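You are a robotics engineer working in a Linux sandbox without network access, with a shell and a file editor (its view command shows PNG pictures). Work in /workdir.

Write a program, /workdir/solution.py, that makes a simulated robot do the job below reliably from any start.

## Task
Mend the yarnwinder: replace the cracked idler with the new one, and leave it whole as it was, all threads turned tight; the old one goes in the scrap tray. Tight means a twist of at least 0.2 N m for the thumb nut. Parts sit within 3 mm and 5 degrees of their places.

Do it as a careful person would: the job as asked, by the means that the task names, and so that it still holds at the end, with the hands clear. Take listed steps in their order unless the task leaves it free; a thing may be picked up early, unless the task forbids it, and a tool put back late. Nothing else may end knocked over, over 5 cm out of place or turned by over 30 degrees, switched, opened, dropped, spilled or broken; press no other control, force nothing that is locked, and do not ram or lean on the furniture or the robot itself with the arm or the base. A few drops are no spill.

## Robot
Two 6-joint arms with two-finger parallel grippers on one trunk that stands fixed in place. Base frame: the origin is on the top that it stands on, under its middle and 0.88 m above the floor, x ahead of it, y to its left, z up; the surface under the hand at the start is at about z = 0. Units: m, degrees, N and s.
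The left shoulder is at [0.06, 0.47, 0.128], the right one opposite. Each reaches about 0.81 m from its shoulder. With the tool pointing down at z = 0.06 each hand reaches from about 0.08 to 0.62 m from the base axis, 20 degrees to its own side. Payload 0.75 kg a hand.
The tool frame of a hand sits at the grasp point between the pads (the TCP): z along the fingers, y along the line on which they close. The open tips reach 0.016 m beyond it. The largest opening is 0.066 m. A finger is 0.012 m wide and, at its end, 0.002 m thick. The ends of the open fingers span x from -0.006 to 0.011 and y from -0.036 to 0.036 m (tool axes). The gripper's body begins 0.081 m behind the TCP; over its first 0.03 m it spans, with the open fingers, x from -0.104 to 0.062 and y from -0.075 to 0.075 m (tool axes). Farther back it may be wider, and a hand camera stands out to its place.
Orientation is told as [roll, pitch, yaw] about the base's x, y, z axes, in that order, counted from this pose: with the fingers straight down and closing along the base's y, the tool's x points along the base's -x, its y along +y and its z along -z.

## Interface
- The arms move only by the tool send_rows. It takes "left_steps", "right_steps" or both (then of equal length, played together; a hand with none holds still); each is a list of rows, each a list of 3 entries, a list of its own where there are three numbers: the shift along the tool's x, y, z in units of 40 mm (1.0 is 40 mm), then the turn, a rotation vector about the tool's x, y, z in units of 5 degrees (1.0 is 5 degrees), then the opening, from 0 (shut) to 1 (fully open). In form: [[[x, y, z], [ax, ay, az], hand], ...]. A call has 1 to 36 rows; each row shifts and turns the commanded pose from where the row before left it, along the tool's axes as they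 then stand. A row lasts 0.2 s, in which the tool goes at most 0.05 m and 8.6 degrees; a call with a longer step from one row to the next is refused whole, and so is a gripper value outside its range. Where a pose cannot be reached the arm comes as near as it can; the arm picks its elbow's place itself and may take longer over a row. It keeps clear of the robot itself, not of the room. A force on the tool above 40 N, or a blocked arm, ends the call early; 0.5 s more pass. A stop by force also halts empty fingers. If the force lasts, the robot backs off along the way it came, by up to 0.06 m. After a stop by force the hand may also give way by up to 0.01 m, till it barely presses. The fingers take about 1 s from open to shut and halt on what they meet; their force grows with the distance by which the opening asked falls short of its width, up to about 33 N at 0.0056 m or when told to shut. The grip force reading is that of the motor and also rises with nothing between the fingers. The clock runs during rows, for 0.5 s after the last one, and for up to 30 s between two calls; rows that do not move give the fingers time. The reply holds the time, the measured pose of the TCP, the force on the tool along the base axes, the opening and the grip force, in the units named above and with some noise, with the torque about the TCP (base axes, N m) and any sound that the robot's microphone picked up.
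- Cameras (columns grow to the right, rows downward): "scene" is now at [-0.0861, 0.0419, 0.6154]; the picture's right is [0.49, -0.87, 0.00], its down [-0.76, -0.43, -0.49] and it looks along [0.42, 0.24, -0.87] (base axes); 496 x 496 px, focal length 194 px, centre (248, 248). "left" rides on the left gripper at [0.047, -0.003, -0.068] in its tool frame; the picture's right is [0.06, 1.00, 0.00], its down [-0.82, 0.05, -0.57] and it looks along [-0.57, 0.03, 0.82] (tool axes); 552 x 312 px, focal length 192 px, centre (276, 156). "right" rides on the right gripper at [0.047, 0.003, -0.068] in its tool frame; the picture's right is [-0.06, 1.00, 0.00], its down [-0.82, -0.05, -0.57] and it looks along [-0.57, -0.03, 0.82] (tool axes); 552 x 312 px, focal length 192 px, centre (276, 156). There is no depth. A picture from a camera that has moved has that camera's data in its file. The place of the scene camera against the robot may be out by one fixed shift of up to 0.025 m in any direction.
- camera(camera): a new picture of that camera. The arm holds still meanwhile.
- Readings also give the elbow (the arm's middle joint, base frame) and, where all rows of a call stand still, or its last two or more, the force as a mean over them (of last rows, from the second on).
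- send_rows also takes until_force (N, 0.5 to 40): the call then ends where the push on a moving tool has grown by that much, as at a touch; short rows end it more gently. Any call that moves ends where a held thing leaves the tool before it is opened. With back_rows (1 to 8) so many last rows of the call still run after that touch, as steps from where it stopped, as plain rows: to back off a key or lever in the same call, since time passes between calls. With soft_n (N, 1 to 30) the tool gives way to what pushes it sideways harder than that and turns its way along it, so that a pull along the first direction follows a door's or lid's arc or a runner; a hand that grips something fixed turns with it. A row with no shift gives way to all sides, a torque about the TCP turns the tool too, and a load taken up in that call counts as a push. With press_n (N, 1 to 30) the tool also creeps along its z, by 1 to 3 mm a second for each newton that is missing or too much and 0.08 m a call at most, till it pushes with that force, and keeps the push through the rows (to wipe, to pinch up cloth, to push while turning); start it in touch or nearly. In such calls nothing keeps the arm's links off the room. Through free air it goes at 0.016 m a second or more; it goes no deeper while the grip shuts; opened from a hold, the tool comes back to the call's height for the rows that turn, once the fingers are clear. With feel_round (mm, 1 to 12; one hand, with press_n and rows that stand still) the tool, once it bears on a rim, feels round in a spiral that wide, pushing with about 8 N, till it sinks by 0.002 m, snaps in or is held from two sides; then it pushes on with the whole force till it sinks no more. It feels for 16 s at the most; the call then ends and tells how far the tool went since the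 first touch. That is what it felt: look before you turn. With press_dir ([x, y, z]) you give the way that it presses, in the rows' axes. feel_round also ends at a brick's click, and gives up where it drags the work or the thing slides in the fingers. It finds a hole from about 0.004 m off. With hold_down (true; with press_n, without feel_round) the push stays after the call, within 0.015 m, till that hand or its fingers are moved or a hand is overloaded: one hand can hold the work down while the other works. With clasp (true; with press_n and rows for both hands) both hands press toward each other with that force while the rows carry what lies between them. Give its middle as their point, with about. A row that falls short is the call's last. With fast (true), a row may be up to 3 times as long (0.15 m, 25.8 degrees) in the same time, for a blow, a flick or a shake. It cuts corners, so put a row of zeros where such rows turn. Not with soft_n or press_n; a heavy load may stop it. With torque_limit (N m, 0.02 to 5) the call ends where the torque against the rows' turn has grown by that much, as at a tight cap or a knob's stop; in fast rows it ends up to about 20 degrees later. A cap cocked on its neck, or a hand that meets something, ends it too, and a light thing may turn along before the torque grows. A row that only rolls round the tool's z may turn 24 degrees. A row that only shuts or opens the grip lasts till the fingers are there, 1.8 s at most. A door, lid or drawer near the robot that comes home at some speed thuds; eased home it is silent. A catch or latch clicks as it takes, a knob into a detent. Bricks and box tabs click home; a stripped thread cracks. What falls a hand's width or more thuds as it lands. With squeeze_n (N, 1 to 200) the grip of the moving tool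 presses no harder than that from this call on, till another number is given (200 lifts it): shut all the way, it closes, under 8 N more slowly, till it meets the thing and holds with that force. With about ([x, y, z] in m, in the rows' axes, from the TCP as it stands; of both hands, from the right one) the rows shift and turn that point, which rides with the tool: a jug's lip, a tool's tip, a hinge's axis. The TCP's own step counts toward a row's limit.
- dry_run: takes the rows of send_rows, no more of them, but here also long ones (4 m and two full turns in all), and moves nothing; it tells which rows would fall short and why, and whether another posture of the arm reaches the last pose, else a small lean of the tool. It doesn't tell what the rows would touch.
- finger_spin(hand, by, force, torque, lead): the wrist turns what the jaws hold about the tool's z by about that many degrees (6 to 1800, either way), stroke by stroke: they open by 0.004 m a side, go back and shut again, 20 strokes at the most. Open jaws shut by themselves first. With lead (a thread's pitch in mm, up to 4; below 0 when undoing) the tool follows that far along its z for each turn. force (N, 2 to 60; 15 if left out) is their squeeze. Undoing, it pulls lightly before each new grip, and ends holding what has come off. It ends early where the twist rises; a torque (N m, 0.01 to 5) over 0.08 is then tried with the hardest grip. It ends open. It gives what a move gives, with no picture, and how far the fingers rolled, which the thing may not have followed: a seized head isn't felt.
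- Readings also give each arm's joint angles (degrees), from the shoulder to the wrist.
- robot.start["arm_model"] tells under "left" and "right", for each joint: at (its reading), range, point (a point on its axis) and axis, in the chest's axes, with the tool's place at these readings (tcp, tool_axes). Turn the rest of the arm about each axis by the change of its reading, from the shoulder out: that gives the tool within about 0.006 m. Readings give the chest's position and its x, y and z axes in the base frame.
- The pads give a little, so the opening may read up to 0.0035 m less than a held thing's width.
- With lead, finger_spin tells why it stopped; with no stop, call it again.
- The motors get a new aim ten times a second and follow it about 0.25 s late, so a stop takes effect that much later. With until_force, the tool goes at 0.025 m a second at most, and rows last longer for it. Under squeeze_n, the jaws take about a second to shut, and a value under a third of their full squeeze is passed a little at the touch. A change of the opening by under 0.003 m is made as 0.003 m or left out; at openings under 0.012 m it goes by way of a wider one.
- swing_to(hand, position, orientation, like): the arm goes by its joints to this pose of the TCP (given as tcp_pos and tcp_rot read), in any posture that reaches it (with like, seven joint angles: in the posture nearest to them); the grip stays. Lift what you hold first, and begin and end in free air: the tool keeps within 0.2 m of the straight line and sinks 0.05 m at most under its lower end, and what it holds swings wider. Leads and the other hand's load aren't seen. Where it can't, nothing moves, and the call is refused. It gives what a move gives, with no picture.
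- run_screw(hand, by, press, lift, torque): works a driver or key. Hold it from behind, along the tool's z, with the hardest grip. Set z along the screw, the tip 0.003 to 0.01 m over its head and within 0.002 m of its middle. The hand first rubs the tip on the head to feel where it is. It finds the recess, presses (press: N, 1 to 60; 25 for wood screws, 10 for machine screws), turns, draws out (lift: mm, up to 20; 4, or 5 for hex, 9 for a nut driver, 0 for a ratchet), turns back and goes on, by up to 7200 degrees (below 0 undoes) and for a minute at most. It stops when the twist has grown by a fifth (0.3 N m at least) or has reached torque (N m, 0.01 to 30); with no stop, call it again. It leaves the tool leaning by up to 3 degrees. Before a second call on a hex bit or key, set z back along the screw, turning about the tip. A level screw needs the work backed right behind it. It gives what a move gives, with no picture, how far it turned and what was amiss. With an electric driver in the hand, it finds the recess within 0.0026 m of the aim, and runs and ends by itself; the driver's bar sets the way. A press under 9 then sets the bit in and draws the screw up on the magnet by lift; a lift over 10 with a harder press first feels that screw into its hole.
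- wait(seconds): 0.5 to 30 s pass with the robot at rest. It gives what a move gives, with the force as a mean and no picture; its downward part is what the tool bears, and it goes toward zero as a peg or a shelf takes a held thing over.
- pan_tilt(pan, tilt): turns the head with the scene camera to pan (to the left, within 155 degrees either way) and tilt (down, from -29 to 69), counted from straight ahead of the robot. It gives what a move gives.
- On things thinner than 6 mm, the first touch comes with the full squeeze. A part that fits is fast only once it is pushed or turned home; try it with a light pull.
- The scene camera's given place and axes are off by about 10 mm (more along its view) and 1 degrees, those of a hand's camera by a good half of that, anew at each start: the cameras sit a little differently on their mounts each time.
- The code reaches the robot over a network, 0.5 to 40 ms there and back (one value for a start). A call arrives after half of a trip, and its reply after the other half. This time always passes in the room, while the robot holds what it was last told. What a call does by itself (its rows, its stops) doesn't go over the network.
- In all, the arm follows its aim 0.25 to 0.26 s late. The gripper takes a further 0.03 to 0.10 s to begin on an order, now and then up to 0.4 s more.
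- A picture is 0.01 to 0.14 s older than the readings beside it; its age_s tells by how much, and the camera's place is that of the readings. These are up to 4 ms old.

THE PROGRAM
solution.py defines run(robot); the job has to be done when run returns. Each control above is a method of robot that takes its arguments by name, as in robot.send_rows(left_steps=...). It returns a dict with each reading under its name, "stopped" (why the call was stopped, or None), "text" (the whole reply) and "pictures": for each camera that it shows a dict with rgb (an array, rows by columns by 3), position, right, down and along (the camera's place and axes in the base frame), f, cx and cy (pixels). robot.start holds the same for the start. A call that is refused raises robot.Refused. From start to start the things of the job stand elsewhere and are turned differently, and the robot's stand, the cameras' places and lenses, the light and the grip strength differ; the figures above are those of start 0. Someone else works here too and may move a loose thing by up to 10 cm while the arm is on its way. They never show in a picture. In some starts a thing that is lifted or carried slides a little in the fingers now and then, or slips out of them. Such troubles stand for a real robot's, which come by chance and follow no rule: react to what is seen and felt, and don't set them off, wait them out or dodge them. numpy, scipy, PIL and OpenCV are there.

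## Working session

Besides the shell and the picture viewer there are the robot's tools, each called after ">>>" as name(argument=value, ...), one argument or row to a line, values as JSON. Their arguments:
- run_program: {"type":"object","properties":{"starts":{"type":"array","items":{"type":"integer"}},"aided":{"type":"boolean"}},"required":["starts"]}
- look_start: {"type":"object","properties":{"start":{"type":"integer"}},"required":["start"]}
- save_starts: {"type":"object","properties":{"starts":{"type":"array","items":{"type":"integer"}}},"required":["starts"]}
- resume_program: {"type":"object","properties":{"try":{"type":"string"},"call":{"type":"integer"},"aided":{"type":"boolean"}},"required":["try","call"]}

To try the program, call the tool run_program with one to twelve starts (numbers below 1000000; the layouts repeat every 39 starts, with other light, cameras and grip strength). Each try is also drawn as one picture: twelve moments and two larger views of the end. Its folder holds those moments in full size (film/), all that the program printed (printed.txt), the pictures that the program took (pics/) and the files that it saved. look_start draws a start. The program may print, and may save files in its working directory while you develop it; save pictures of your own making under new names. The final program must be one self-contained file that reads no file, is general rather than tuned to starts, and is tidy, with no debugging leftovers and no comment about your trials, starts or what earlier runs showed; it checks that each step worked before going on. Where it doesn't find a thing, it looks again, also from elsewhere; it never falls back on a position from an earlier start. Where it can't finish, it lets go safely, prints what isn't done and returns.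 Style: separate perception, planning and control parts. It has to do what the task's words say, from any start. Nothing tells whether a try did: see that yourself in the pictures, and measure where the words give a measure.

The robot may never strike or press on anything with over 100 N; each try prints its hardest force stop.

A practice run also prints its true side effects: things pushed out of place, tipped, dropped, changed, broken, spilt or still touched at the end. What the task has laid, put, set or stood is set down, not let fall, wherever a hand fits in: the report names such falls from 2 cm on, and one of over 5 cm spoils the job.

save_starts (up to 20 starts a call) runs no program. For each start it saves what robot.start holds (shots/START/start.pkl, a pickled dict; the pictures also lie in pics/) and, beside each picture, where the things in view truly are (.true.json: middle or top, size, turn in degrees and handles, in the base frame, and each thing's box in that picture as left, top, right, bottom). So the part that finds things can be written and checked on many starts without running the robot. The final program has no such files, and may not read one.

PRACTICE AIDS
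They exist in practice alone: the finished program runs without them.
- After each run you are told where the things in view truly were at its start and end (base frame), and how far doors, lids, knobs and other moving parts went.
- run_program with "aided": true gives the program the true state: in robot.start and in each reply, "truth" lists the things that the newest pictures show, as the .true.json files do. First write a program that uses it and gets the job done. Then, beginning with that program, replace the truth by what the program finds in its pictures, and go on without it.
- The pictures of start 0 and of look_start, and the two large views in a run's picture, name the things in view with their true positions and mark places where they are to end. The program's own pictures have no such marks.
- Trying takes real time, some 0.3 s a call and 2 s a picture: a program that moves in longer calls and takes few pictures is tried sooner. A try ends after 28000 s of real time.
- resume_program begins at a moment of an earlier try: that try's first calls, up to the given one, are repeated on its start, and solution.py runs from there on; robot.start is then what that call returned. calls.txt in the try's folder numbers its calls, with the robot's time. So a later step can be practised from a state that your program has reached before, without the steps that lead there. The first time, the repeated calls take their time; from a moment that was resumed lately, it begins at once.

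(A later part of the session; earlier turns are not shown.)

>>> run_program(
  starts=[390,391,392,393,416,417,418,419,420,422,424,425],
  aided=true,
)

```text
start 390: the program ran to its end; ended at 797 s after 489 calls; force stops 0; side effects: none; picture: runs/049_start390/film.png
truly, at the start (base frame, m): yarnwinder base middle [0.306, 0.093, 0.059], turned -69.0 degrees; drive wheel middle [0.282, 0.155, 0.043], turned -69.0 degrees; new idler middle [0.215, 0.28, 0.008], turned -80.0 degrees; wheel cover middle [0.3, 0.108, 0.051], turned -69.0 degrees; thumb nut middle [0.302, 0.103, 0.062], turned -69.0 degrees; winder crank middle [0.274, 0.176, 0.087], turned -69.0 degrees; winding cone middle [0.319, 0.06, 0.099], turned -69.0 degrees; cracked idler middle [0.302, 0.103, 0.035], turned -69.0 degrees; scrap tray top [0.348, 0.327, 0.004], turned -82.0 degrees; bag sealer plug middle [0.393, -0.57, 0.085], turned -90.0 degrees; scrap tray middle [0.348, 0.327, 0.014], turned -82.0 degrees; kitchen scale tare button middle [0.214, -0.425, 0.019], slid to -0.0 (shut 0.0, open 0.002); kitchen scale middle [0.3, -0.37, 0.009], turned -90.0 degrees; stapler arm middle [0.25, 0.499, 0.041], turned to -0.0 degrees (shut 0.0, open 9.0); stapler middle [0.25, 0.5, 0.016], turned -90.0 degrees; yarnwinder leaflet middle [0.53, 0.145, 0.133], turned -90.0 degrees
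truly, at the end (base frame, m): yarnwinder base middle [0.305, 0.094, 0.059], turned -69.0 degrees; drive wheel middle [0.282, 0.155, 0.043], turned -68.0 degrees; new idler middle [0.302, 0.103, 0.035], turned -84.0 degrees; wheel cover middle [0.3, 0.109, 0.05], turned -69.0 degrees; thumb nut middle [0.302, 0.103, 0.062], turned -170.0 degrees; winder crank middle [0.273, 0.177, 0.087], turned -68.0 degrees; winding cone middle [0.319, 0.06, 0.099], turned -70.0 degrees; cracked idler middle [0.349, 0.327, 0.012], turned 8.0 degrees; scrap tray top [0.349, 0.327, 0.004], turned -82.0 degrees; scrap tray middle [0.349, 0.327, 0.014], turned -82.0 degrees; bag sealer plug middle [0.393, -0.57, 0.085], turned -90.0 degrees; yarnwinder leaflet middle [0.53, 0.145, 0.133], turned -90.0 degrees; kitchen scale tare button middle [0.214, -0.425, 0.019], slid to -0.0 (shut 0.0, open 0.002); kitchen scale middle [0.3, -0.37, 0.009], turned -90.0 degrees; stapler arm middle [0.25, 0.499, 0.041], turned to -0.0 degrees (shut 0.0, open 9.0); stapler middle [0.25, 0.5, 0.016], turned -90.0 degrees
truly, parts that move: kitchen scale tare button slides from 0 (shut) to 2 (open) mm: -0 at the start, -0 to -0 on the way, -0 at the end; stapler arm turns from 0 (shut) to 9 (open) degrees: -0 at the start, -0 to -0 on the way, -0 at the end
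[459] The nut is tight at a reading of 0.48 N m.
[488] The yarnwinder is mended.

start 391: the program ran to its end; ended at 788 s after 475 calls; force stops 0; side effects: none; picture: runs/049_start391/film.png
truly, at the start (base frame, m): yarnwinder base middle [0.254, 0.093, 0.059], turned -83.0 degrees; drive wheel middle [0.246, 0.158, 0.043], turned -83.0 degrees; new idler middle [0.248, 0.335, 0.008], turned -63.0 degrees; wheel cover middle [0.252, 0.109, 0.051], turned -83.0 degrees; thumb nut middle [0.253, 0.104, 0.062], turned -83.0 degrees; winder crank middle [0.243, 0.181, 0.087], turned -83.0 degrees; winding cone middle [0.259, 0.057, 0.099], turned -83.0 degrees; cracked idler middle [0.253, 0.104, 0.035], turned -83.0 degrees; scrap tray top [0.361, 0.297, 0.004], turned -88.0 degrees; bag sealer plug middle [0.393, -0.57, 0.085], turned -90.0 degrees; kitchen scale tare button middle [0.214, -0.425, 0.019], slid to -0.0 (shut 0.0, open 0.002); kitchen scale middle [0.3, -0.37, 0.009], turned -90.0 degrees; scrap tray middle [0.361, 0.297, 0.014], turned -88.0 degrees; stapler arm middle [0.25, 0.499, 0.041], turned to -0.0 degrees (shut 0.0, open 9.0); yarnwinder leaflet middle [0.53, 0.145, 0.133], turned -90.0 degrees; stapler middle [0.25, 0.5, 0.016], turned -90.0 degrees
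truly, at the end (base frame, m): yarnwinder base middle [0.254, 0.094, 0.059], turned -83.0 degrees; wheel cover middle [0.251, 0.111, 0.05], turned -83.0 degrees; thumb nut middle [0.252, 0.105, 0.062], turned -167.0 degrees; winder crank middle [0.243, 0.183, 0.087], turned -83.0 degrees; winding cone middle [0.258, 0.059, 0.099], turned -81.0 degrees; cracked idler middle [0.362, 0.297, 0.012], turned 3.0 degrees; scrap tray top [0.363, 0.296, 0.004], turned -88.0 degrees; scrap tray middle [0.363, 0.296, 0.014], turned -88.0 degrees; bag sealer plug middle [0.393, -0.57, 0.085], turned -90.0 degrees; kitchen scale tare button middle [0.214, -0.425, 0.019], slid to -0.0 (shut 0.0, open 0.002); yarnwinder leaflet middle [0.53, 0.145, 0.133], turned -90.0 degrees; kitchen scale middle [0.3, -0.37, 0.009], turned -90.0 degrees; stapler arm middle [0.25, 0.499, 0.041], turned to -0.0 degrees (shut 0.0, open 9.0); stapler middle [0.25, 0.5, 0.016], turned -90.0 degrees; paste pot middle [0.51, 0.4, 0.015], turned -90.0 degrees; bag sealer cord middle [0.256, -0.704, 0.007]
truly, parts that move: kitchen scale tare button slides from 0 (shut) to 2 (open) mm: -0 at the start, -0 to -0 on the way, -0 at the end; stapler arm turns from 0 (shut) to 9 (open) degrees: -0 at the start, -0 to -0 on the way, -0 at the end
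[442] The nut is tight at a reading of 0.46 N m.
[474] The yarnwinder is mended.

start 392: the program ran to its end; ended at 806 s after 508 calls; force stops 0; side effects: none; picture: runs/049_start392/film.png
truly, at the start (base frame, m): yarnwinder base middle [0.298, 0.017, 0.059], turned -124.0 degrees; drive wheel middle [0.335, 0.071, 0.043], turned -124.0 degrees; new idler middle [0.221, 0.227, 0.008], turned -86.0 degrees; wheel cover middle [0.307, 0.03, 0.051], turned -124.0 degrees; thumb nut middle [0.304, 0.025, 0.062], turned -124.0 degrees; winder crank middle [0.348, 0.09, 0.087], turned -124.0 degrees; winding cone middle [0.278, -0.013, 0.099], turned -124.0 degrees; cracked idler middle [0.304, 0.025, 0.035], turned -124.0 degrees; scrap tray top [0.341, 0.211, 0.004], turned 166.0 degrees; scrap tray middle [0.341, 0.211, 0.014], turned 166.0 degrees; rolled tape measure middle [0.39, -0.2, 0.009], turned 90.0 degrees; yarnwinder leaflet middle [0.53, 0.095, 0.133], turned -90.0 degrees; carded fat quarter middle [0.25, -0.19, 0.008], turned 0.0 degrees; button blank middle [0.566, -0.153, 0.009], turned 90.0 degrees; button blank middle [0.566, -0.2, 0.009], turned 90.0 degrees; stapler arm middle [0.25, 0.449, 0.041], turned to -0.0 degrees (shut 0.0, open 9.0)
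truly, at the end (base frame, m): yarnwinder base middle [0.297, 0.019, 0.059], turned -124.0 degrees; drive wheel middle [0.334, 0.073, 0.043], turned -124.0 degrees; new idler middle [0.303, 0.028, 0.035], turned 134.0 degrees; wheel cover middle [0.306, 0.032, 0.05], turned -124.0 degrees; thumb nut middle [0.303, 0.028, 0.062], turned 17.0 degrees; winder crank middle [0.347, 0.092, 0.087], turned -124.0 degrees; winding cone middle [0.277, -0.011, 0.099], turned -126.0 degrees; cracked idler middle [0.34, 0.211, 0.012], turned -171.0 degrees; scrap tray top [0.341, 0.21, 0.004], turned 166.0 degrees; yarnwinder leaflet middle [0.53, 0.095, 0.133], turned -90.0 degrees; scrap tray middle [0.341, 0.21, 0.014], turned 166.0 degrees; kitchen scale middle [0.3, -0.42, 0.009], turned -90.0 degrees; kitchen scale tare button middle [0.214, -0.475, 0.019], slid to -0.0 (shut 0.0, open 0.002); bag sealer plug middle [0.393, -0.62, 0.085], turned -90.0 degrees; paste pot middle [0.51, 0.35, 0.015], turned -90.0 degrees; rolled tape measure middle [0.39, -0.2, 0.009], turned 90.0 degrees
truly, parts that move: stapler arm turns from 0 (shut) to 9 (open) degrees: -0 at the start, -0 to -0 on the way, -0 at the end; kitchen scale tare button slides from 0 (shut) to 2 (open) mm: -0 at the start, -0 to -0 on the way, -0 at the end
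[462] The nut is tight at a reading of 0.45 N m.
[469] Beginning anew, because the old idler is not where it was.
[507] The yarnwinder is mended.

start 393: the program ran to its end; ended at 806 s after 491 calls; force stops 0; side effects: none; picture: runs/049_start393/film.png
truly, at the start (base frame, m): yarnwinder base middle [0.187, 0.172, 0.059], turned -58.0 degrees; drive wheel middle [0.152, 0.227, 0.043], turned -58.0 degrees; new idler middle [0.231, 0.377, 0.008], turned -87.0 degrees; wheel cover middle [0.179, 0.185, 0.051], turned -58.0 degrees; thumb nut middle [0.182, 0.181, 0.062], turned -58.0 degrees; winder crank middle [0.14, 0.246, 0.087], turned -58.0 degrees; winding cone middle [0.207, 0.141, 0.099], turned -58.0 degrees; scrap tray top [0.356, 0.27, 0.004], turned 83.0 degrees; bag sealer plug middle [0.393, -0.52, 0.085], turned -90.0 degrees; scrap tray middle [0.356, 0.27, 0.014], turned 83.0 degrees; kitchen scale tare button middle [0.214, -0.375, 0.019], slid to -0.0 (shut 0.0, open 0.002); yarnwinder leaflet middle [0.53, 0.195, 0.133], turned -90.0 degrees; kitchen scale middle [0.3, -0.32, 0.009], turned -90.0 degrees; stapler arm middle [0.25, 0.549, 0.041], turned to -0.0 degrees (shut 0.0, open 9.0); paste pot middle [0.51, 0.45, 0.015], turned -90.0 degrees; stapler middle [0.25, 0.55, 0.016], turned -90.0 degrees
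truly, at the end (base frame, m): yarnwinder base middle [0.187, 0.173, 0.059], turned -58.0 degrees; new idler middle [0.182, 0.182, 0.035], turned -102.0 degrees; wheel cover middle [0.179, 0.186, 0.05], turned -58.0 degrees; thumb nut middle [0.182, 0.181, 0.062], turned 151.0 degrees; winder crank middle [0.14, 0.247, 0.087], turned -58.0 degrees; winding cone middle [0.207, 0.142, 0.099], turned -58.0 degrees; cracked idler middle [0.355, 0.27, 0.012], turned -66.0 degrees; scrap tray top [0.356, 0.27, 0.004], turned 83.0 degrees; bag sealer plug middle [0.393, -0.52, 0.085], turned -90.0 degrees; scrap tray middle [0.356, 0.27, 0.014], turned 83.0 degrees; kitchen scale tare button middle [0.214, -0.375, 0.019], slid to -0.0 (shut 0.0, open 0.002); stapler arm middle [0.25, 0.549, 0.041], turned to -0.0 degrees (shut 0.0, open 9.0); kitchen scale middle [0.3, -0.32, 0.009], turned -90.0 degrees; stapler middle [0.25, 0.55, 0.016], turned -90.0 degrees; bag sealer cord middle [0.256, -0.654, 0.007]; weaving frame base middle [0.559, -0.358, 0.053], turned -92.0 degrees
truly, parts that move: kitchen scale tare button slides from 0 (shut) to 2 (open) mm: -0 at the start, -0 to -0 on the way, -0 at the end; stapler arm turns from 0 (shut) to 9 (open) degrees: -0 at the start, -0 to -0 on the way, -0 at the end
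[460] The nut is tight at a reading of 0.45 N m.
[490] The yarnwinder is mended.

start 416: the program ran to its end; ended at 792 s after 474 calls; force stops 0; side effects: none; picture: runs/049_start416/film.png
truly, at the start (base frame, m): yarnwinder base middle [0.279, 0.062, 0.059], turned -55.0 degrees; drive wheel middle [0.242, 0.116, 0.043], turned -55.0 degrees; new idler middle [0.228, 0.333, 0.008], turned -100.0 degrees; wheel cover middle [0.27, 0.075, 0.051], turned -55.0 degrees; thumb nut middle [0.273, 0.071, 0.062], turned -55.0 degrees; winder crank middle [0.228, 0.135, 0.087], turned -55.0 degrees; winding cone middle [0.3, 0.033, 0.099], turned -55.0 degrees; cracked idler middle [0.273, 0.071, 0.035], turned -55.0 degrees; scrap tray top [0.333, 0.299, 0.004], turned -77.0 degrees; scrap tray middle [0.333, 0.299, 0.014], turned -77.0 degrees; bag sealer plug middle [0.393, -0.57, 0.085], turned -90.0 degrees; yarnwinder leaflet middle [0.53, 0.145, 0.133], turned -90.0 degrees; stapler arm middle [0.25, 0.499, 0.041], turned to -0.0 degrees (shut 0.0, open 9.0); kitchen scale tare button middle [0.214, -0.425, 0.019], slid to -0.0 (shut 0.0, open 0.002); kitchen scale middle [0.3, -0.37, 0.009], turned -90.0 degrees; stapler middle [0.25, 0.5, 0.016], turned -90.0 degrees
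truly, at the end (base frame, m): yarnwinder base middle [0.279, 0.063, 0.059], turned -55.0 degrees; wheel cover middle [0.27, 0.076, 0.05], turned -55.0 degrees; thumb nut middle [0.273, 0.071, 0.062], turned 124.0 degrees; winder crank middle [0.227, 0.136, 0.087], turned -54.0 degrees; winding cone middle [0.3, 0.033, 0.099], turned -57.0 degrees; cracked idler middle [0.334, 0.298, 0.012], turned 14.0 degrees; scrap tray top [0.334, 0.298, 0.004], turned -77.0 degrees; bag sealer plug middle [0.393, -0.57, 0.085], turned -90.0 degrees; scrap tray middle [0.334, 0.298, 0.014], turned -77.0 degrees; kitchen scale tare button middle [0.214, -0.425, 0.019], slid to -0.0 (shut 0.0, open 0.002); kitchen scale middle [0.3, -0.37, 0.009], turned -90.0 degrees; yarnwinder leaflet middle [0.53, 0.145, 0.133], turned -90.0 degrees; carded fat quarter middle [0.25, -0.14, 0.008], turned 0.0 degrees; stapler arm middle [0.25, 0.499, 0.041], turned to -0.0 degrees (shut 0.0, open 9.0); stapler middle [0.25, 0.5, 0.016], turned -90.0 degrees; bag sealer cord middle [0.256, -0.704, 0.007]
truly, parts that move: stapler arm turns from 0 (shut) to 9 (open) degrees: -0 at the start, -0 to -0 on the way, -0 at the end; kitchen scale tare button slides from 0 (shut) to 2 (open) mm: -0 at the start, -0 to -0 on the way, -0 at the end
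[444] The nut is tight at a reading of 0.47 N m.
[473] The yarnwinder is mended.

start 417: the program ran to its end; ended at 801 s after 489 calls; force stops 0; side effects: none; picture: runs/049_start417/film.png
truly, at the start (base frame, m): yarnwinder base middle [0.303, 0.065, 0.059], turned -58.0 degrees; new idler middle [0.208, 0.344, 0.008], turned -108.0 degrees; wheel cover middle [0.294, 0.078, 0.051], turned -58.0 degrees; thumb nut middle [0.297, 0.073, 0.062], turned -58.0 degrees; winder crank middle [0.256, 0.14, 0.087], turned -58.0 degrees; winding cone middle [0.322, 0.034, 0.099], turned -58.0 degrees; scrap tray top [0.359, 0.341, 0.004], turned -81.0 degrees; bag sealer plug middle [0.393, -0.57, 0.085], turned -90.0 degrees; kitchen scale tare button middle [0.214, -0.425, 0.019], slid to -0.0 (shut 0.0, open 0.002); kitchen scale middle [0.3, -0.37, 0.009], turned -90.0 degrees; scrap tray middle [0.359, 0.341, 0.014], turned -81.0 degrees; stapler arm middle [0.25, 0.499, 0.041], turned to -0.0 degrees (shut 0.0, open 9.0); stapler middle [0.25, 0.5, 0.016], turned -90.0 degrees; yarnwinder leaflet middle [0.53, 0.145, 0.133], turned -90.0 degrees; bag sealer cord middle [0.256, -0.704, 0.007]; weaving frame base middle [0.554, -0.434, 0.053], turned -87.0 degrees
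truly, at the end (base frame, m): yarnwinder base middle [0.303, 0.064, 0.059], turned -58.0 degrees; wheel cover middle [0.295, 0.078, 0.05], turned -58.0 degrees; thumb nut middle [0.297, 0.073, 0.062], turned 71.0 degrees; winder crank middle [0.256, 0.139, 0.087], turned -58.0 degrees; winding cone middle [0.322, 0.034, 0.099], turned -55.0 degrees; cracked idler middle [0.361, 0.341, 0.012], turned 10.0 degrees; scrap tray top [0.359, 0.341, 0.004], turned -81.0 degrees; bag sealer plug middle [0.393, -0.57, 0.085], turned -90.0 degrees; scrap tray middle [0.359, 0.341, 0.014], turned -81.0 degrees; yarnwinder leaflet middle [0.53, 0.145, 0.133], turned -90.0 degrees; kitchen scale tare button middle [0.214, -0.425, 0.019], slid to -0.0 (shut 0.0, open 0.002); kitchen scale middle [0.3, -0.37, 0.009], turned -90.0 degrees; carded fat quarter middle [0.25, -0.14, 0.008], turned 0.0 degrees; stapler arm middle [0.25, 0.499, 0.041], turned to -0.0 degrees (shut 0.0, open 9.0); stapler middle [0.25, 0.5, 0.016], turned -90.0 degrees; bag sealer cord middle [0.256, -0.704, 0.007]
truly, parts that move: kitchen scale tare button slides from 0 (shut) to 2 (open) mm: -0 at the start, -0 to -0 on the way, -0 at the end; stapler arm turns from 0 (shut) to 9 (open) degrees: -0 at the start, -0 to -0 on the way, -0 at the end
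[458] The nut is tight at a reading of 0.49 N m.
[488] The yarnwinder is mended.

start 418: the program ran to its end; ended at 835 s after 505 calls; force stops 0; side effects: none; picture: runs/049_start418/film.png
truly, at the start (base frame, m): yarnwinder base middle [0.134, 0.101, 0.059], turned -83.0 degrees; new idler middle [0.242, 0.3, 0.008], turned -105.0 degrees; wheel cover middle [0.132, 0.117, 0.051], turned -83.0 degrees; thumb nut middle [0.133, 0.111, 0.062], turned -83.0 degrees; winder crank middle [0.124, 0.189, 0.087], turned -83.0 degrees; winding cone middle [0.138, 0.065, 0.099], turned -83.0 degrees; scrap tray top [0.363, 0.257, 0.004], turned -12.0 degrees; stapler arm middle [0.25, 0.499, 0.041], turned to -0.0 degrees (shut 0.0, open 9.0); bag sealer plug middle [0.393, -0.57, 0.085], turned -90.0 degrees; stapler middle [0.25, 0.5, 0.016], turned -90.0 degrees; scrap tray middle [0.363, 0.257, 0.014], turned -12.0 degrees; paste pot middle [0.51, 0.4, 0.015], turned -90.0 degrees; mount board card middle [0.45, 0.52, 0.002], turned -90.0 degrees; kitchen scale tare button middle [0.214, -0.425, 0.019], slid to -0.0 (shut 0.0, open 0.002); kitchen scale middle [0.3, -0.37, 0.009], turned -90.0 degrees; yarnwinder leaflet middle [0.53, 0.145, 0.133], turned -90.0 degrees
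truly, at the end (base frame, m): yarnwinder base middle [0.134, 0.101, 0.059], turned -83.0 degrees; wheel cover middle [0.133, 0.118, 0.05], turned -84.0 degrees; thumb nut middle [0.133, 0.112, 0.062], turned 123.0 degrees; winder crank middle [0.124, 0.19, 0.087], turned -84.0 degrees; winding cone middle [0.139, 0.065, 0.099], turned -84.0 degrees; cracked idler middle [0.364, 0.256, 0.012], turned -102.0 degrees; scrap tray top [0.364, 0.256, 0.004], turned -12.0 degrees; bag sealer plug middle [0.393, -0.57, 0.085], turned -90.0 degrees; kitchen scale tare button middle [0.214, -0.425, 0.019], slid to -0.0 (shut 0.0, open 0.002); scrap tray middle [0.364, 0.256, 0.014], turned -12.0 degrees; kitchen scale middle [0.3, -0.37, 0.009], turned -90.0 degrees; stapler arm middle [0.25, 0.499, 0.041], turned to -0.0 degrees (shut 0.0, open 9.0); stapler middle [0.25, 0.5, 0.016], turned -90.0 degrees; bag sealer cord middle [0.256, -0.704, 0.007]; weaving frame base middle [0.557, -0.423, 0.053], turned -95.0 degrees; yarnwinder leaflet middle [0.538, 0.144, 0.133], turned -91.0 degrees
truly, parts that move: stapler arm turns from 0 (shut) to 9 (open) degrees: -0 at the start, -0 to -0 on the way, -0 at the end; kitchen scale tare button slides from 0 (shut) to 2 (open) mm: -0 at the start, -0 to -0 on the way, -0 at the end
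[473] The nut is tight at a reading of 0.58 N m.
[504] The yarnwinder is mended.

start 419: the program ran to its end; ended at 874 s after 550 calls; force stops 0; side effects: none; picture: runs/049_start419/film.png
truly, at the start (base frame, m): yarnwinder base middle [0.291, 0.044, 0.059], turned -87.0 degrees; drive wheel middle [0.287, 0.11, 0.043], turned -87.0 degrees; new idler middle [0.211, 0.262, 0.008], turned -64.0 degrees; wheel cover middle [0.29, 0.06, 0.051], turned -87.0 degrees; thumb nut middle [0.29, 0.055, 0.062], turned -87.0 degrees; winder crank middle [0.286, 0.133, 0.087], turned -87.0 degrees; winding cone middle [0.293, 0.008, 0.099], turned -87.0 degrees; cracked idler middle [0.29, 0.055, 0.035], turned -87.0 degrees; scrap tray top [0.337, 0.271, 0.004], turned -82.0 degrees; paste pot middle [0.51, 0.35, 0.015], turned -90.0 degrees; mount board card middle [0.45, 0.47, 0.002], turned -90.0 degrees; stapler arm middle [0.25, 0.449, 0.041], turned to -0.0 degrees (shut 0.0, open 9.0); bag sealer plug middle [0.393, -0.62, 0.085], turned -90.0 degrees; scrap tray middle [0.337, 0.271, 0.014], turned -82.0 degrees; stapler middle [0.25, 0.45, 0.016], turned -90.0 degrees; kitchen scale middle [0.3, -0.42, 0.009], turned -90.0 degrees
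truly, at the end (base frame, m): yarnwinder base middle [0.291, 0.044, 0.059], turned -87.0 degrees; drive wheel middle [0.287, 0.109, 0.043], turned -87.0 degrees; new idler middle [0.29, 0.055, 0.035], turned -67.0 degrees; wheel cover middle [0.29, 0.06, 0.05], turned -87.0 degrees; thumb nut middle [0.29, 0.055, 0.062], turned 150.0 degrees; winder crank middle [0.286, 0.132, 0.087], turned -87.0 degrees; winding cone middle [0.293, 0.008, 0.099], turned -87.0 degrees; cracked idler middle [0.339, 0.271, 0.012], turned -7.0 degrees; scrap tray top [0.338, 0.271, 0.004], turned -82.0 degrees; scrap tray middle [0.338, 0.271, 0.014], turned -82.0 degrees; yarnwinder leaflet middle [0.53, 0.095, 0.133], turned -90.0 degrees; bag sealer plug middle [0.393, -0.62, 0.085], turned -90.0 degrees; kitchen scale middle [0.3, -0.42, 0.009], turned -90.0 degrees; kitchen scale tare button middle [0.214, -0.475, 0.019], slid to -0.0 (shut 0.0, open 0.002); stapler arm middle [0.25, 0.449, 0.041], turned to -0.0 degrees (shut 0.0, open 9.0); stapler middle [0.25, 0.45, 0.016], turned -90.0 degrees
truly, parts that move: stapler arm turns from 0 (shut) to 9 (open) degrees: -0 at the start, -0 to -0 on the way, -0 at the end; kitchen scale tare button slides from 0 (shut) to 2 (open) mm: -0 at the start, -0 to -0 on the way, -0 at the end
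[199] Beginning anew, because the new idler is not where it was.
[519] The nut is tight at a reading of 0.48 N m.
[549] The yarnwinder is mended.

start 420: the program ran to its end; ended at 939 s after 594 calls; force stops 0; side effects: none; picture: runs/049_start420/film.png
truly, at the start (base frame, m): yarnwinder base middle [0.158, 0.056, 0.059], turned -88.0 degrees; new idler middle [0.263, 0.33, 0.008], turned -85.0 degrees; wheel cover middle [0.158, 0.071, 0.051], turned -88.0 degrees; thumb nut middle [0.158, 0.066, 0.062], turned -88.0 degrees; winder crank middle [0.155, 0.144, 0.087], turned -88.0 degrees; winding cone middle [0.16, 0.019, 0.099], turned -88.0 degrees; scrap tray top [0.354, 0.313, 0.004], turned 88.0 degrees; bag sealer plug middle [0.393, -0.57, 0.085], turned -90.0 degrees; kitchen scale tare button middle [0.214, -0.425, 0.019], slid to -0.0 (shut 0.0, open 0.002); kitchen scale middle [0.3, -0.37, 0.009], turned -90.0 degrees; stapler arm middle [0.25, 0.499, 0.041], turned to -0.0 degrees (shut 0.0, open 9.0); stapler middle [0.25, 0.5, 0.016], turned -90.0 degrees; scrap tray middle [0.354, 0.313, 0.014], turned 88.0 degrees; bag sealer cord middle [0.256, -0.704, 0.007]; weaving frame base middle [0.557, -0.418, 0.053], turned -93.0 degrees; paste pot middle [0.51, 0.4, 0.015], turned -90.0 degrees
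truly, at the end (base frame, m): yarnwinder base middle [0.158, 0.055, 0.059], turned -88.0 degrees; wheel cover middle [0.158, 0.072, 0.05], turned -88.0 degrees; thumb nut middle [0.158, 0.066, 0.062], turned -141.0 degrees; winder crank middle [0.155, 0.145, 0.087], turned -88.0 degrees; winding cone middle [0.16, 0.019, 0.099], turned -88.0 degrees; bag sealer plug middle [0.393, -0.57, 0.085], turned -90.0 degrees; scrap tray middle [0.355, 0.312, 0.014], turned 88.0 degrees; kitchen scale tare button middle [0.214, -0.425, 0.019], slid to -0.0 (shut 0.0, open 0.002); kitchen scale middle [0.3, -0.37, 0.009], turned -90.0 degrees; stapler arm middle [0.25, 0.499, 0.041], turned to -0.0 degrees (shut 0.0, open 9.0); stapler middle [0.25, 0.5, 0.016], turned -90.0 degrees; yarnwinder leaflet middle [0.53, 0.145, 0.133], turned -90.0 degrees; carded fat quarter middle [0.25, -0.14, 0.008], turned 0.0 degrees; bag sealer cord middle [0.256, -0.704, 0.007]; weaving frame base middle [0.557, -0.418, 0.053], turned -93.0 degrees
truly, parts that move: kitchen scale tare button slides from 0 (shut) to 2 (open) mm: -0 at the start, -0 to -0 on the way, -0 at the end; stapler arm turns from 0 (shut) to 9 (open) degrees: -0 at the start, -0 to -0 on the way, -0 at the end
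[136] Beginning anew, because the nut slipped out of the fingers.
[149] Beginning anew, because the nut is not where it was.
[163] Beginning anew, because the nut is not where it was.
[559] The nut is tight at a reading of 0.52 N m.
[593] The yarnwinder is mended.

start 422: the program ran to its end; ended at 503 s after 269 calls; force stops 4, the hardest at 43 N; side effects: none; picture: runs/049_start422/film.png
truly, at the start (base frame, m): yarnwinder base middle [0.29, 0.114, 0.059], turned -55.0 degrees; new idler middle [0.212, 0.336, 0.008], turned -90.0 degrees; wheel cover middle [0.281, 0.127, 0.051], turned -55.0 degrees; thumb nut middle [0.285, 0.122, 0.062], turned -55.0 degrees; winder crank middle [0.24, 0.186, 0.087], turned -55.0 degrees; winding cone middle [0.311, 0.084, 0.099], turned -55.0 degrees; cracked idler middle [0.285, 0.122, 0.035], turned -55.0 degrees; scrap tray top [0.355, 0.315, 0.004], turned -111.0 degrees; bag sealer plug middle [0.393, -0.52, 0.085], turned -90.0 degrees; stapler arm middle [0.25, 0.549, 0.041], turned to -0.0 degrees (shut 0.0, open 9.0); scrap tray middle [0.355, 0.315, 0.014], turned -111.0 degrees; stapler middle [0.25, 0.55, 0.016], turned -90.0 degrees; paste pot middle [0.51, 0.45, 0.015], turned -90.0 degrees; kitchen scale middle [0.3, -0.32, 0.009], turned -90.0 degrees; mount board card middle [0.45, 0.57, 0.002], turned -90.0 degrees; yarnwinder leaflet middle [0.53, 0.195, 0.133], turned -90.0 degrees
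truly, at the end (base frame, m): yarnwinder base middle [0.297, 0.116, 0.059], turned -56.0 degrees; new idler middle [0.212, 0.336, 0.008], turned -90.0 degrees; wheel cover middle [0.288, 0.128, 0.051], turned -57.0 degrees; thumb nut middle [0.125, 0.112, 0.007], turned 169.0 degrees; winding cone middle [0.317, 0.085, 0.099], turned -41.0 degrees; cracked idler middle [0.291, 0.124, 0.035], turned -56.0 degrees; scrap tray top [0.355, 0.315, 0.004], turned -111.0 degrees; bag sealer plug middle [0.393, -0.52, 0.085], turned -90.0 degrees; carded fat quarter middle [0.25, -0.09, 0.008], turned 0.0 degrees; kitchen scale middle [0.3, -0.32, 0.009], turned -90.0 degrees; scrap tray middle [0.355, 0.315, 0.014], turned -111.0 degrees; bag sealer cord middle [0.256, -0.654, 0.007]; rolled tape measure middle [0.39, -0.1, 0.009], turned 90.0 degrees; weaving frame base middle [0.547, -0.373, 0.053], turned -89.0 degrees; yarnwinder leaflet middle [0.53, 0.195, 0.133], turned -90.0 degrees
truly, parts that move: stapler arm turns from 0 (shut) to 9 (open) degrees: -0 at the start, -0 to -0 on the way, -0 at the end
[69] Beginning anew, because the arm was stopped: stopped in row 1 (left hand): the force on the tool passed its limit at 40 N (the readings are from after the stop); the commanded pose is now the measured one.
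[154] Beginning anew, because the base is not where it was.
[164] Beginning anew, because the arm was stopped: stopped in row 4 (left hand): the force on the tool passed its limit at 43 N (the readings are from after the stop); the commanded pose is now the measured one.
[177] Beginning anew, because the arm was stopped: stopped in row 2 (left hand): the force on the tool passed its limit at 42 N (the readings are from after the stop); the commanded pose is now the measured one.
[191] Beginning anew, because the arm was stopped: stopped in row 2 (left hand): the force on the tool passed its limit at 42 N (the readings are from after the stop); the commanded pose is now the measured one.
[259] Beginning anew, because something is under the nut.
[259] Stopped, because it went wrong again and again. Not done: remove nut, park works, remove old idler, fit new idler, refit works, set crank, refit nut, scrap old idler, set crank

start 424: the program ran to its end; ended at 767 s after 433 calls; force stops 0; side effects: none; picture: runs/049_start424/film.png
truly, at the start (base frame, m): yarnwinder base middle [0.164, 0.066, 0.059], turned -96.0 degrees; new idler middle [0.225, 0.287, 0.008], turned -107.0 degrees; wheel cover middle [0.166, 0.082, 0.051], turned -96.0 degrees; thumb nut middle [0.166, 0.076, 0.062], turned -96.0 degrees; winder crank middle [0.174, 0.154, 0.087], turned -96.0 degrees; winding cone middle [0.16, 0.03, 0.099], turned -96.0 degrees; scrap tray top [0.342, 0.27, 0.004], turned 146.0 degrees; bag sealer plug middle [0.393, -0.57, 0.085], turned -90.0 degrees; stapler arm middle [0.25, 0.499, 0.041], turned to -0.0 degrees (shut 0.0, open 9.0); kitchen scale tare button middle [0.214, -0.425, 0.019], slid to -0.0 (shut 0.0, open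 0.002); stapler middle [0.25, 0.5, 0.016], turned -90.0 degrees; kitchen scale middle [0.3, -0.37, 0.009], turned -90.0 degrees; scrap tray middle [0.342, 0.27, 0.014], turned 146.0 degrees; mount board card middle [0.45, 0.52, 0.002], turned -90.0 degrees; paste pot middle [0.51, 0.4, 0.015], turned -90.0 degrees; bag sealer cord middle [0.256, -0.704, 0.007]
truly, at the end (base frame, m): yarnwinder base middle [0.164, 0.067, 0.059], turned -96.0 degrees; wheel cover middle [0.166, 0.083, 0.05], turned -97.0 degrees; thumb nut middle [0.165, 0.077, 0.062], turned -133.0 degrees; winder crank middle [0.174, 0.155, 0.087], turned -97.0 degrees; winding cone middle [0.16, 0.031, 0.099], turned -96.0 degrees; cracked idler middle [0.342, 0.269, 0.012], turned -169.0 degrees; scrap tray top [0.343, 0.27, 0.004], turned 146.0 degrees; bag sealer plug middle [0.393, -0.57, 0.085], turned -90.0 degrees; scrap tray middle [0.343, 0.27, 0.014], turned 146.0 degrees; kitchen scale tare button middle [0.214, -0.425, 0.019], slid to -0.0 (shut 0.0, open 0.002); kitchen scale middle [0.3, -0.37, 0.009], turned -90.0 degrees; stapler arm middle [0.25, 0.499, 0.041], turned to -0.0 degrees (shut 0.0, open 9.0); stapler middle [0.25, 0.5, 0.016], turned -90.0 degrees; yarnwinder leaflet middle [0.53, 0.145, 0.133], turned -90.0 degrees; carded fat quarter middle [0.25, -0.14, 0.008], turned 0.0 degrees; bag sealer cord middle [0.256, -0.704, 0.007]
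truly, parts that move: stapler arm turns from 0 (shut) to 9 (open) degrees: -0 at the start, -0 to -0 on the way, -0 at the end; kitchen scale tare button slides from 0 (shut) to 2 (open) mm: -0 at the start, -0 to -0 on the way, -0 at the end
[400] The nut is tight at a reading of 0.45 N m.
[432] The yarnwinder is mended.

start 425: the program ran to its end; ended at 788 s after 468 calls; force stops 0; side effects: none; picture: runs/049_start425/film.png
truly, at the start (base frame, m): yarnwinder base middle [0.273, 0.042, 0.059], turned -111.0 degrees; drive wheel middle [0.296, 0.103, 0.043], turned -111.0 degrees; new idler middle [0.219, 0.29, 0.008], turned -117.0 degrees; wheel cover middle [0.278, 0.057, 0.051], turned -111.0 degrees; thumb nut middle [0.276, 0.051, 0.062], turned -111.0 degrees; winder crank middle [0.304, 0.124, 0.087], turned -111.0 degrees; winding cone middle [0.26, 0.008, 0.099], turned -111.0 degrees; scrap tray top [0.365, 0.256, 0.004], turned -80.0 degrees; scrap tray middle [0.365, 0.256, 0.014], turned -80.0 degrees; bag sealer plug middle [0.393, -0.62, 0.085], turned -90.0 degrees; stapler arm middle [0.25, 0.449, 0.041], turned to -0.0 degrees (shut 0.0, open 9.0); stapler middle [0.25, 0.45, 0.016], turned -90.0 degrees; kitchen scale middle [0.3, -0.42, 0.009], turned -90.0 degrees; kitchen scale tare button middle [0.214, -0.475, 0.019], slid to -0.0 (shut 0.0, open 0.002); yarnwinder leaflet middle [0.53, 0.095, 0.133], turned -90.0 degrees; paste pot middle [0.51, 0.35, 0.015], turned -90.0 degrees
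truly, at the end (base frame, m): yarnwinder base middle [0.273, 0.042, 0.059], turned -111.0 degrees; wheel cover middle [0.278, 0.057, 0.05], turned -111.0 degrees; thumb nut middle [0.276, 0.051, 0.062], turned -19.0 degrees; winder crank middle [0.304, 0.125, 0.087], turned -111.0 degrees; winding cone middle [0.26, 0.008, 0.099], turned -109.0 degrees; cracked idler middle [0.365, 0.256, 0.012], turned 6.0 degrees; scrap tray top [0.367, 0.254, 0.004], turned -80.0 degrees; scrap tray middle [0.367, 0.254, 0.014], turned -80.0 degrees; yarnwinder leaflet middle [0.53, 0.095, 0.133], turned -90.0 degrees; bag sealer plug middle [0.393, -0.62, 0.085], turned -90.0 degrees; kitchen scale middle [0.3, -0.42, 0.009], turned -90.0 degrees; kitchen scale tare button middle [0.214, -0.475, 0.019], slid to -0.0 (shut 0.0, open 0.002); paste pot middle [0.51, 0.35, 0.015], turned -90.0 degrees; stapler arm middle [0.25, 0.449, 0.041], turned to -0.0 degrees (shut 0.0, open 9.0); stapler middle [0.25, 0.45, 0.016], turned -90.0 degrees; weaving frame base middle [0.552, -0.482, 0.053], turned -90.0 degrees
truly, parts that move: stapler arm turns from 0 (shut) to 9 (open) degrees: -0 at the start, -0 to -0 on the way, -0 at the end; kitchen scale tare button slides from 0 (shut) to 2 (open) mm: -0 at the start, -0 to -0 on the way, -0 at the end
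[435] The nut is tight at a reading of 0.54 N m.
[467] The yarnwinder is mended.
```

```bash
cd /workdir; awk '/STEP remove_nut/,0' runs/049_start422/trace.txt | grep -vE "roll" | cut -c1-215 | head -130
```

```text
[18] STEP remove_nut clock None real 117 yarbas[290,114,59]y-55t0 newidl[212,336,8]y-90t0 whecov[281,127,51]y-55t0 thunut[285,122,62]y-55t0 wincra[240,186,87]y-55t1 wincon[311,84,99]y-55t0 scrtra[355,315,14]y-111t0
[18]   route to [301.6 128.1 176.  -54.4   0. ] z 272 272 272 272 208 rows 19 9
[21]   look base OK bas74/107 cov74/74 cra9/9 con41/52 nut32/33 old0/0 han127/153 ag [0.79] d [ 0.4  2.  -0.2  0. ] tcp [  0.2  -1.5 172.1  -0.1   0.2] nut 54.97 crank 0.3
[22]   route to [303.7 128.2 101.  -54.3   0. ] z 158 rows 6
[24]   look base OK bas60/97 cov79/86 cra12/12 con26/46 nut58/60 old0/0 han4/148 ag [0.7] d [ 1.8 -0.  -0.9 -0.2] tcp [ -0.3  -1.1 100.3   0.1   0.3] nut 54.97 crank 0.3
[26]   settle [-0.2 -0.8  0.2  0.1 -0.1 -0.1] droop [-0.  -1.  -0.5 -0.   0.   0. ]
[28]   look base OK bas74/99 cov78/85 cra13/13 con16/40 nut64/76 old0/0 han3/149 ag [0.69] d [ 0.5 -0.  -0.2  0.1] tcp [-0.6 -0.4 80.1  0.1  0.1] nut 54.99 crank 0.3
[33]   settle [ 0.5 -0.2 -4.  -0.1 -0.2 -0.3] droop [-0.  -0.  -0.3 -0.  -0.2 -0.1]
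[46]   look base OK bas58/98 cov76/87 cra13/13 con19/42 nut72/77 old0/0 han4/146 ag [0.69] d [ 0.9 -0.1 -0.  -0.8] tcp [-0.8 -2.5 80.2  1.6  0.3] nut 55.33 crank 0.2
[51]   settle [ 0.8 -2.1 -3.6  0.1 -0.1 -0.7] droop [-0.1  0.8 -0.2 -0.  -0.4 -0.4]
[64]   look base OK bas36/99 cov75/86 cra11/15 con22/42 nut68/75 old0/0 han2/148 ag [0.7] d [ 0.1  0.2 -0.  -0.8] tcp [-3.1 -3.1 80.4  2.7  0.7] nut 56.44 crank 0.3
[69] PRINT Beginning anew, because the arm was stopped: stopped in row 1 (left hand): the force on the tool passed its limit at 40 N (the readings are from after the stop); the commanded pose is now the measured one
[70]   push miss [-3.6  0.8 11.8] held z 
[70]   route to [306.3 127.5 177.4 -55.6   0. ] z 110 177 rows 7
[72]   look base OK bas30/95 cov75/75 cra24/24 con16/48 nut27/28 old0/0 han10/151 ag [0.78] d [-2.2  0.3  0.4  0.1] tcp [  6.    1.6 167.   -0.7   0.6] nut 56.38 crank 0.3
[73]   route to [305.  129.9 102.4 -55.4   0. ] z 157 rows 6
[75]   look base OK bas30/97 cov80/86 cra12/12 con23/47 nut66/67 old0/0 han6/147 ag [0.67] d [ 1.6 -0.5 -1.  -0.1] tcp [ 0.3  0.8 94.5 -0.5  0.6] nut 56.30 crank 0.4
[80]   settle [-0.8 -0.1  4.1 -0.   0.3  0.3] droop [-0.1  0.1 -0.2 -0.1 -0.3 -0.4]
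[82]   look base OK bas39/101 cov82/87 cra12/12 con20/43 nut66/78 old0/0 han2/146 ag [0.68] d [ 0.5  0.3  0.3 -0. ] tcp [ 0.2  0.4 80.2 -0.2  0.3] nut 56.42 crank 0.4
[87]   settle [-0.4  0.5 -2.8 -0.1 -0.4 -0.1] droop [-0.1  0.9 -0.1 -0.1 -0.4 -0.4]
[100]   look base OK bas47/98 cov76/83 cra11/11 con13/42 nut70/79 old0/0 han7/148 ag [0.68] d [ 0.1 -0.1  0.2 -0.1] tcp [ 2.3 -0.6 80.4  0.6  0.8] nut 58.52 crank 0.5
[105]   settle [-2.  -0.5 -0.8  0.  -0.5  0.4] droop [-0.1  0.9  0.  -0.1 -0.3 -0.3]
[118]   look base OK bas49/98 cov75/83 cra13/13 con10/42 nut64/77 old0/0 han4/149 ag [0.7] d [ 1.1  0.4  0.  -0. ] tcp [-0.  -1.3 80.4  0.6  0.2] nut 59.00 crank 0.5
[123]   settle [-0.4 -0.9 -0.3  0.1 -0.1  0.1] droop [-0.1  0.9  0.  -0.1 -0.3 -0.3]
[136]   look base OK bas38/101 cov77/83 cra8/13 con14/42 nut71/77 old0/0 han9/148 ag [0.69] d [ 0.4  0.8  0.1 -0.2] tcp [-1.3 -2.3 80.5  1.   0.4] nut 60.15 crank 0.5
[141]   settle [-0.9  0.7  0.8 -0.1 -0.1  0.2] droop [-0.1  0.9  0.  -0.1 -0.2 -0.3]
[154]   look base NO bas65/97 cov30/79 cra1/13 con3/42 nut61/69 old0/0 han5/135 ag [] d [0. 0. 0. 0.] tcp [-1.4 -1.3 80.3  0.7  0.5] nut 60.15 crank 0.5
[154] PRINT Beginning anew, because the base is not where it was. yarbas[296,116,59]y-56t0 newidl[212,336,8]y-90t0 whecov[288,129,51]y-58t0 thunut[291,125,68]y174t0 wincra[246,187,87]y-42t2 wincon[317,86,99]y-42t0 s
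[155]   push miss [-1.2  0.6  8.5] held z 
[155]   route to [308.6 127.9 181.1 -56.    0. ] z 113 181 rows 7
[157]   look base OK bas33/89 cov70/71 cra11/22 con31/49 nut28/28 old0/0 han9/144 ag [0.77] d [-3.7  5.7  0.5 -0. ] tcp [  5.8  -4.5 171.4  -0.2   1.2] nut 59.54 crank 0.5
[158]   route to [311.  134.6 105.5 -56.    0. ] z 161 rows 6
[160]   look base OK bas23/96 cov83/89 cra5/15 con15/47 nut57/66 old0/0 han8/148 ag [0.69] d [ 1.7 -0.4 -0.3 -0.2] tcp [-2.8  0.7 99.1  0.   0.6] nut 60.37 crank 0.5
[163]   settle [ 0.6  0.5  0.8  0.1  0.1 -0. ] droop [-0.1  0.5 -0.  -0.1 -0.2 -0.2]
[164] PRINT Beginning anew, because the arm was stopped: stopped in row 4 (left hand): the force on the tool passed its limit at 43 N (the readings are from after the stop); the commanded pose is now the measured on
[165]   push miss [-0.1 -0.1  6.5] held z 
[165]   route to [311.9 133.1 181.4 -56.2   0. ] z 135 rows 5
[167]   look base OK bas39/95 cov72/72 cra6/9 con40/49 nut24/28 old0/0 han8/152 ag [0.8] d [-2.   0.5  0.5  0.3] tcp [  3.3   0.6 174.5  -0.5   0.7] nut 60.31 crank 0.5
[168]   route to [311.2 135.5 106.3 -55.8   0. ] z 165 rows 6
[170]   look base OK bas22/95 cov80/85 cra6/13 con17/48 nut54/63 old0/0 han12/146 ag [0.68] d [ 1.7 -0.4 -0.5 -0.3] tcp [ -1.9   0.8 102.3   0.2   0.8] nut 60.40 crank 0.5
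[174]   settle [-0.9  0.4 -0.4  0.1  0.1  0.2] droop [-0.1  0.1 -0.  -0.  -0.2 -0.2]
[176]   look base OK bas30/93 cov75/82 cra6/11 con23/51 nut58/68 old0/0 han10/149 ag [0.68] d [ 0.4 -0.   0.1  0. ] tcp [ 1.   0.8 99.2 -0.3  1.3] nut 60.47 crank 0.5
[177] PRINT Beginning anew, because the arm was stopped: stopped in row 2 (left hand): the force on the tool passed its limit at 42 N (the readings are from after the stop); the commanded pose is now the measured on
[178]   push miss [-1.5 -0.1  6.1] held z 
[178]   route to [312.5 133.8 181.5 -56.1   0. ] z 135 rows 5
[180]   look base OK bas36/94 cov72/72 cra8/9 con43/50 nut25/28 old0/0 han8/151 ag [0.81] d [-2.   0.1  0.3  0.3] tcp [  3.6   0.5 175.1  -0.6   0.4] nut 60.45 crank 0.5
[181]   route to [311.5 135.9 106.4 -55.7   0. ] z 165 rows 6
[183]   look base OK bas26/95 cov79/85 cra10/13 con27/50 nut55/63 old0/0 han11/146 ag [0.71] d [ 1.5 -0.3 -0.6 -0.3] tcp [ -2.5   0.8 103.    0.1   0.4] nut 60.46 crank 0.5
[187]   settle [-1.2  0.2 -0.2 -0.  -0.2  0.2] droop [-0.1 -0.  -0.1 -0.  -0.2 -0.1]
[189]   look base OK bas27/90 cov80/83 cra8/11 con26/49 nut59/70 old0/0 han10/147 ag [0.68] d [ 0.3 -0.1  0.1 -0. ] tcp [ 1.5  0.5 99.2 -0.2  1.7] nut 60.52 crank 0.5
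[191] PRINT Beginning anew, because the arm was stopped: stopped in row 2 (left hand): the force on the tool passed its limit at 42 N (the readings are from after the stop); the commanded pose is now the measured on
[192]   push miss [-0.8  0.1  4.7] held z 
[192]   route to [312.8 134.5 181.5 -56.    0. ] z 136 rows 5
[194]   look base OK bas35/95 cov72/72 cra8/9 con43/50 nut28/29 old0/0 han10/152 ag [0.81] d [-1.9  0.5  0.5  0.2] tcp [  3.7   0.4 175.4  -0.3   0.3] nut 60.50 crank 0.5
[195]   route to [311.9 136.7 106.5 -55.8   0. ] z 165 rows 6
[197]   look base OK bas34/97 cov79/85 cra12/13 con30/51 nut56/63 old0/0 han15/149 ag [0.7] d [ 1.4 -0.6 -0.3 -0.2] tcp [ -2.1   1.1 103.9   0.2   0.6] nut 60.51 crank 0.6
[198]   settle [-0.1  1.   0.3  0.  -0.1  0. ] droop [-0.1 -0.   0.1 -0.  -0.2 -0. ]
[200]   look base OK bas35/92 cov75/83 cra8/9 con25/49 nut58/69 old0/0 han11/147 ag [0.67] d [ 0.8  0.  -0.   0. ] tcp [ 2.7  0.4 98.9 -0.   2.1] nut 60.53 crank 0.6
[204]   settle [ 0.2 -0.3  1.2  0.   0.1  0. ] droop [-0.1  0.2  0.1 -0.  -0.3 -0. ]
[217]   look base OK bas57/97 cov76/82 cra1/13 con19/41 nut69/82 old0/0 han12/147 ag [0.67] d [-0.2 -0.3 -0.1  0.7] tcp [ 0.2 -0.8 80.6 -0.1  0.1] nut 61.82 crank 0.6
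[222]   settle [ 0.5  0.5  1.9  0.   0.2 -0. ] droop [-0.1 -0.   0.1 -0.  -0.2 -0. ]
[245]   look base OK bas47/96 cov77/82 cra4/13 con22/41 nut64/83 old0/0 han11/149 ag [0.68] d [0.5 0.  0.1 0.1] tcp [-0.2  0.4 80.9  0.2  0.1] nut 62.72 crank 0.6
[250]   settle [2.7 0.2 3.  0.2 0.3 0.1] droop [-0.1 -0.   0.1 -0.  -0.2 -0. ]
[253]   push miss [-0.2  0.5  2.2] held z 71.5
[254]   load nut nut43/61 [  2.3   3.5 -17.7   0.2   0.6] w 24.9
[254]   look base OK bas34/75 cov60/73 cra5/15 con16/39 old0/0 han11/149 ag [0.67] d [-0.  -0.1 -0.1  0.2] tcp [-2.4 -2.1 89.3 -0.4  0.8] crank 0.6
[254]   route to [201.1  36.   37.7 -71.8   0.6] z 100 155 97 38 rows 6 15
[257]   load nut nut44/64 [  2.5   3.5 -17.9   0.2   0.6] w 24.9
[259]   push miss [  1.2   2.3 -10.4] held z 7.4
[259] PRINT Beginning anew, because something is under the nut. yarbas[297,116,59]y-56t0 newidl[212,336,8]y-90t0 whecov[288,128,51]y-57t0 thunut[181,34,14]y173t1 wincra[244,185,87]y-42t1 wincon[317,85,99]y-41t1 scrt
[259] PRINT Stopped, because it went wrong again and again. Not done: remove nut, park works, remove old idler, fit new idler, refit works, set crank, refit nut, scrap old idler, set crank yarbas[297,116,59]y-56t0 n
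[259]   route to [141.2 111.6  37.9 -77.    0.6] z 32 36 rows 2 8
[262]   load nut nut48/64 [  2.6   3.5 -17.9   0.2   0.6] w 24.9
[264]   push miss [ 1.3  1.7 -8.8] held z 5.8
[267]   push miss [-0.7  1.3  2.2] held z 
[268]   look nut OK nut62/63 han103/153 ag [0.57] d [-2.6  3.3 -0.7  0.2] tcp [-0.3 -3.3 47.5 -0.4  0.9]
[269]   push miss [-1.4 -0.1  2. ] held z 
```

```bash
cd /workdir; tail -4 runs/049_start420/trace.txt | cut -c1-330; python3 t28.py 049 | grep -E "==|pushes" | cut -c1-200
```

```text
[592]   look base OK bas116/165 cov87/89 cra37/37 con26/43 nut23/27 new0/0 han156/164 ag [0.74] d [-1.6 -1.3 -0.6 -0.2] tcp [-110.5    2.8  170.4    0.4    0.6] nut 55.47 crank -0.5
[593]   look base OK bas114/165 cov89/91 cra37/37 con19/42 nut21/27 new0/0 han156/164 ag [0.73] d [ 0.4  0.1  0.1 -0. ] tcp [-110.8    2.7  170.4    0.4    0.6] nut 55.36 crank -0.6
[593] PRINT The yarnwinder is mended. yarbas[158,55,59]y-88t0 newidl[158,66,35]y-153t0 whecov[158,72,50]y-88t0 thunut[158,66,62]y-141t0 wincra[155,145,87]y-88t2 wincon[160,19,99]y-88t0 craidl[351,310,12]y29t0 scrtra[355,312,14]y88t0
[594]   push miss [ 2.4  0.7 -3.2] held z 
== runs/049_start390 233 272
 pushes ['12.3', '17.3', '16.1', '8.5', '2.5', '0.7']
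== runs/049_start391 230 275
 pushes ['14.5', '19.1', '18.2', '12.1', '12.1', '11.9', '8.8', '2.7', '1.6']
== runs/049_start392 244 284
 pushes ['13.6', '19.0', '17.2', '10.2', '9.3', '2.9', '1.4']
== runs/049_start393 227 267
 pushes ['13.5', '17.8', '14.6', '8.3', '2.0', '-0.0']
== runs/049_start416 238 280
 pushes ['12.7', '19.9', '17.7', '13.8', '12.3', '9.3', '3.1', '1.5']
== runs/049_start417 247 284
 pushes ['13.0', '18.6', '17.5', '9.2', '2.2', '0.6']
== runs/049_start418 233 271
 pushes ['11.9', '18.8', '17.9', '12.8', '12.5', '9.3', '2.7', '0.4']
== runs/049_start419 244 282
 pushes ['12.6', '18.6', '16.4', '9.5', '2.0', '0.2']
== runs/049_start420 312 353
 pushes ['14.2', '17.8', '16.3', '9.5', '3.5', '0.7']
== runs/049_start424 226 263
 pushes ['14.2', '19.8', '17.5', '9.8', '2.9', '0.5']
== runs/049_start425 230 266
 pushes ['11.8', '20.6', '17.2', '10.6', '9.9', '3.4', '1.4']
```

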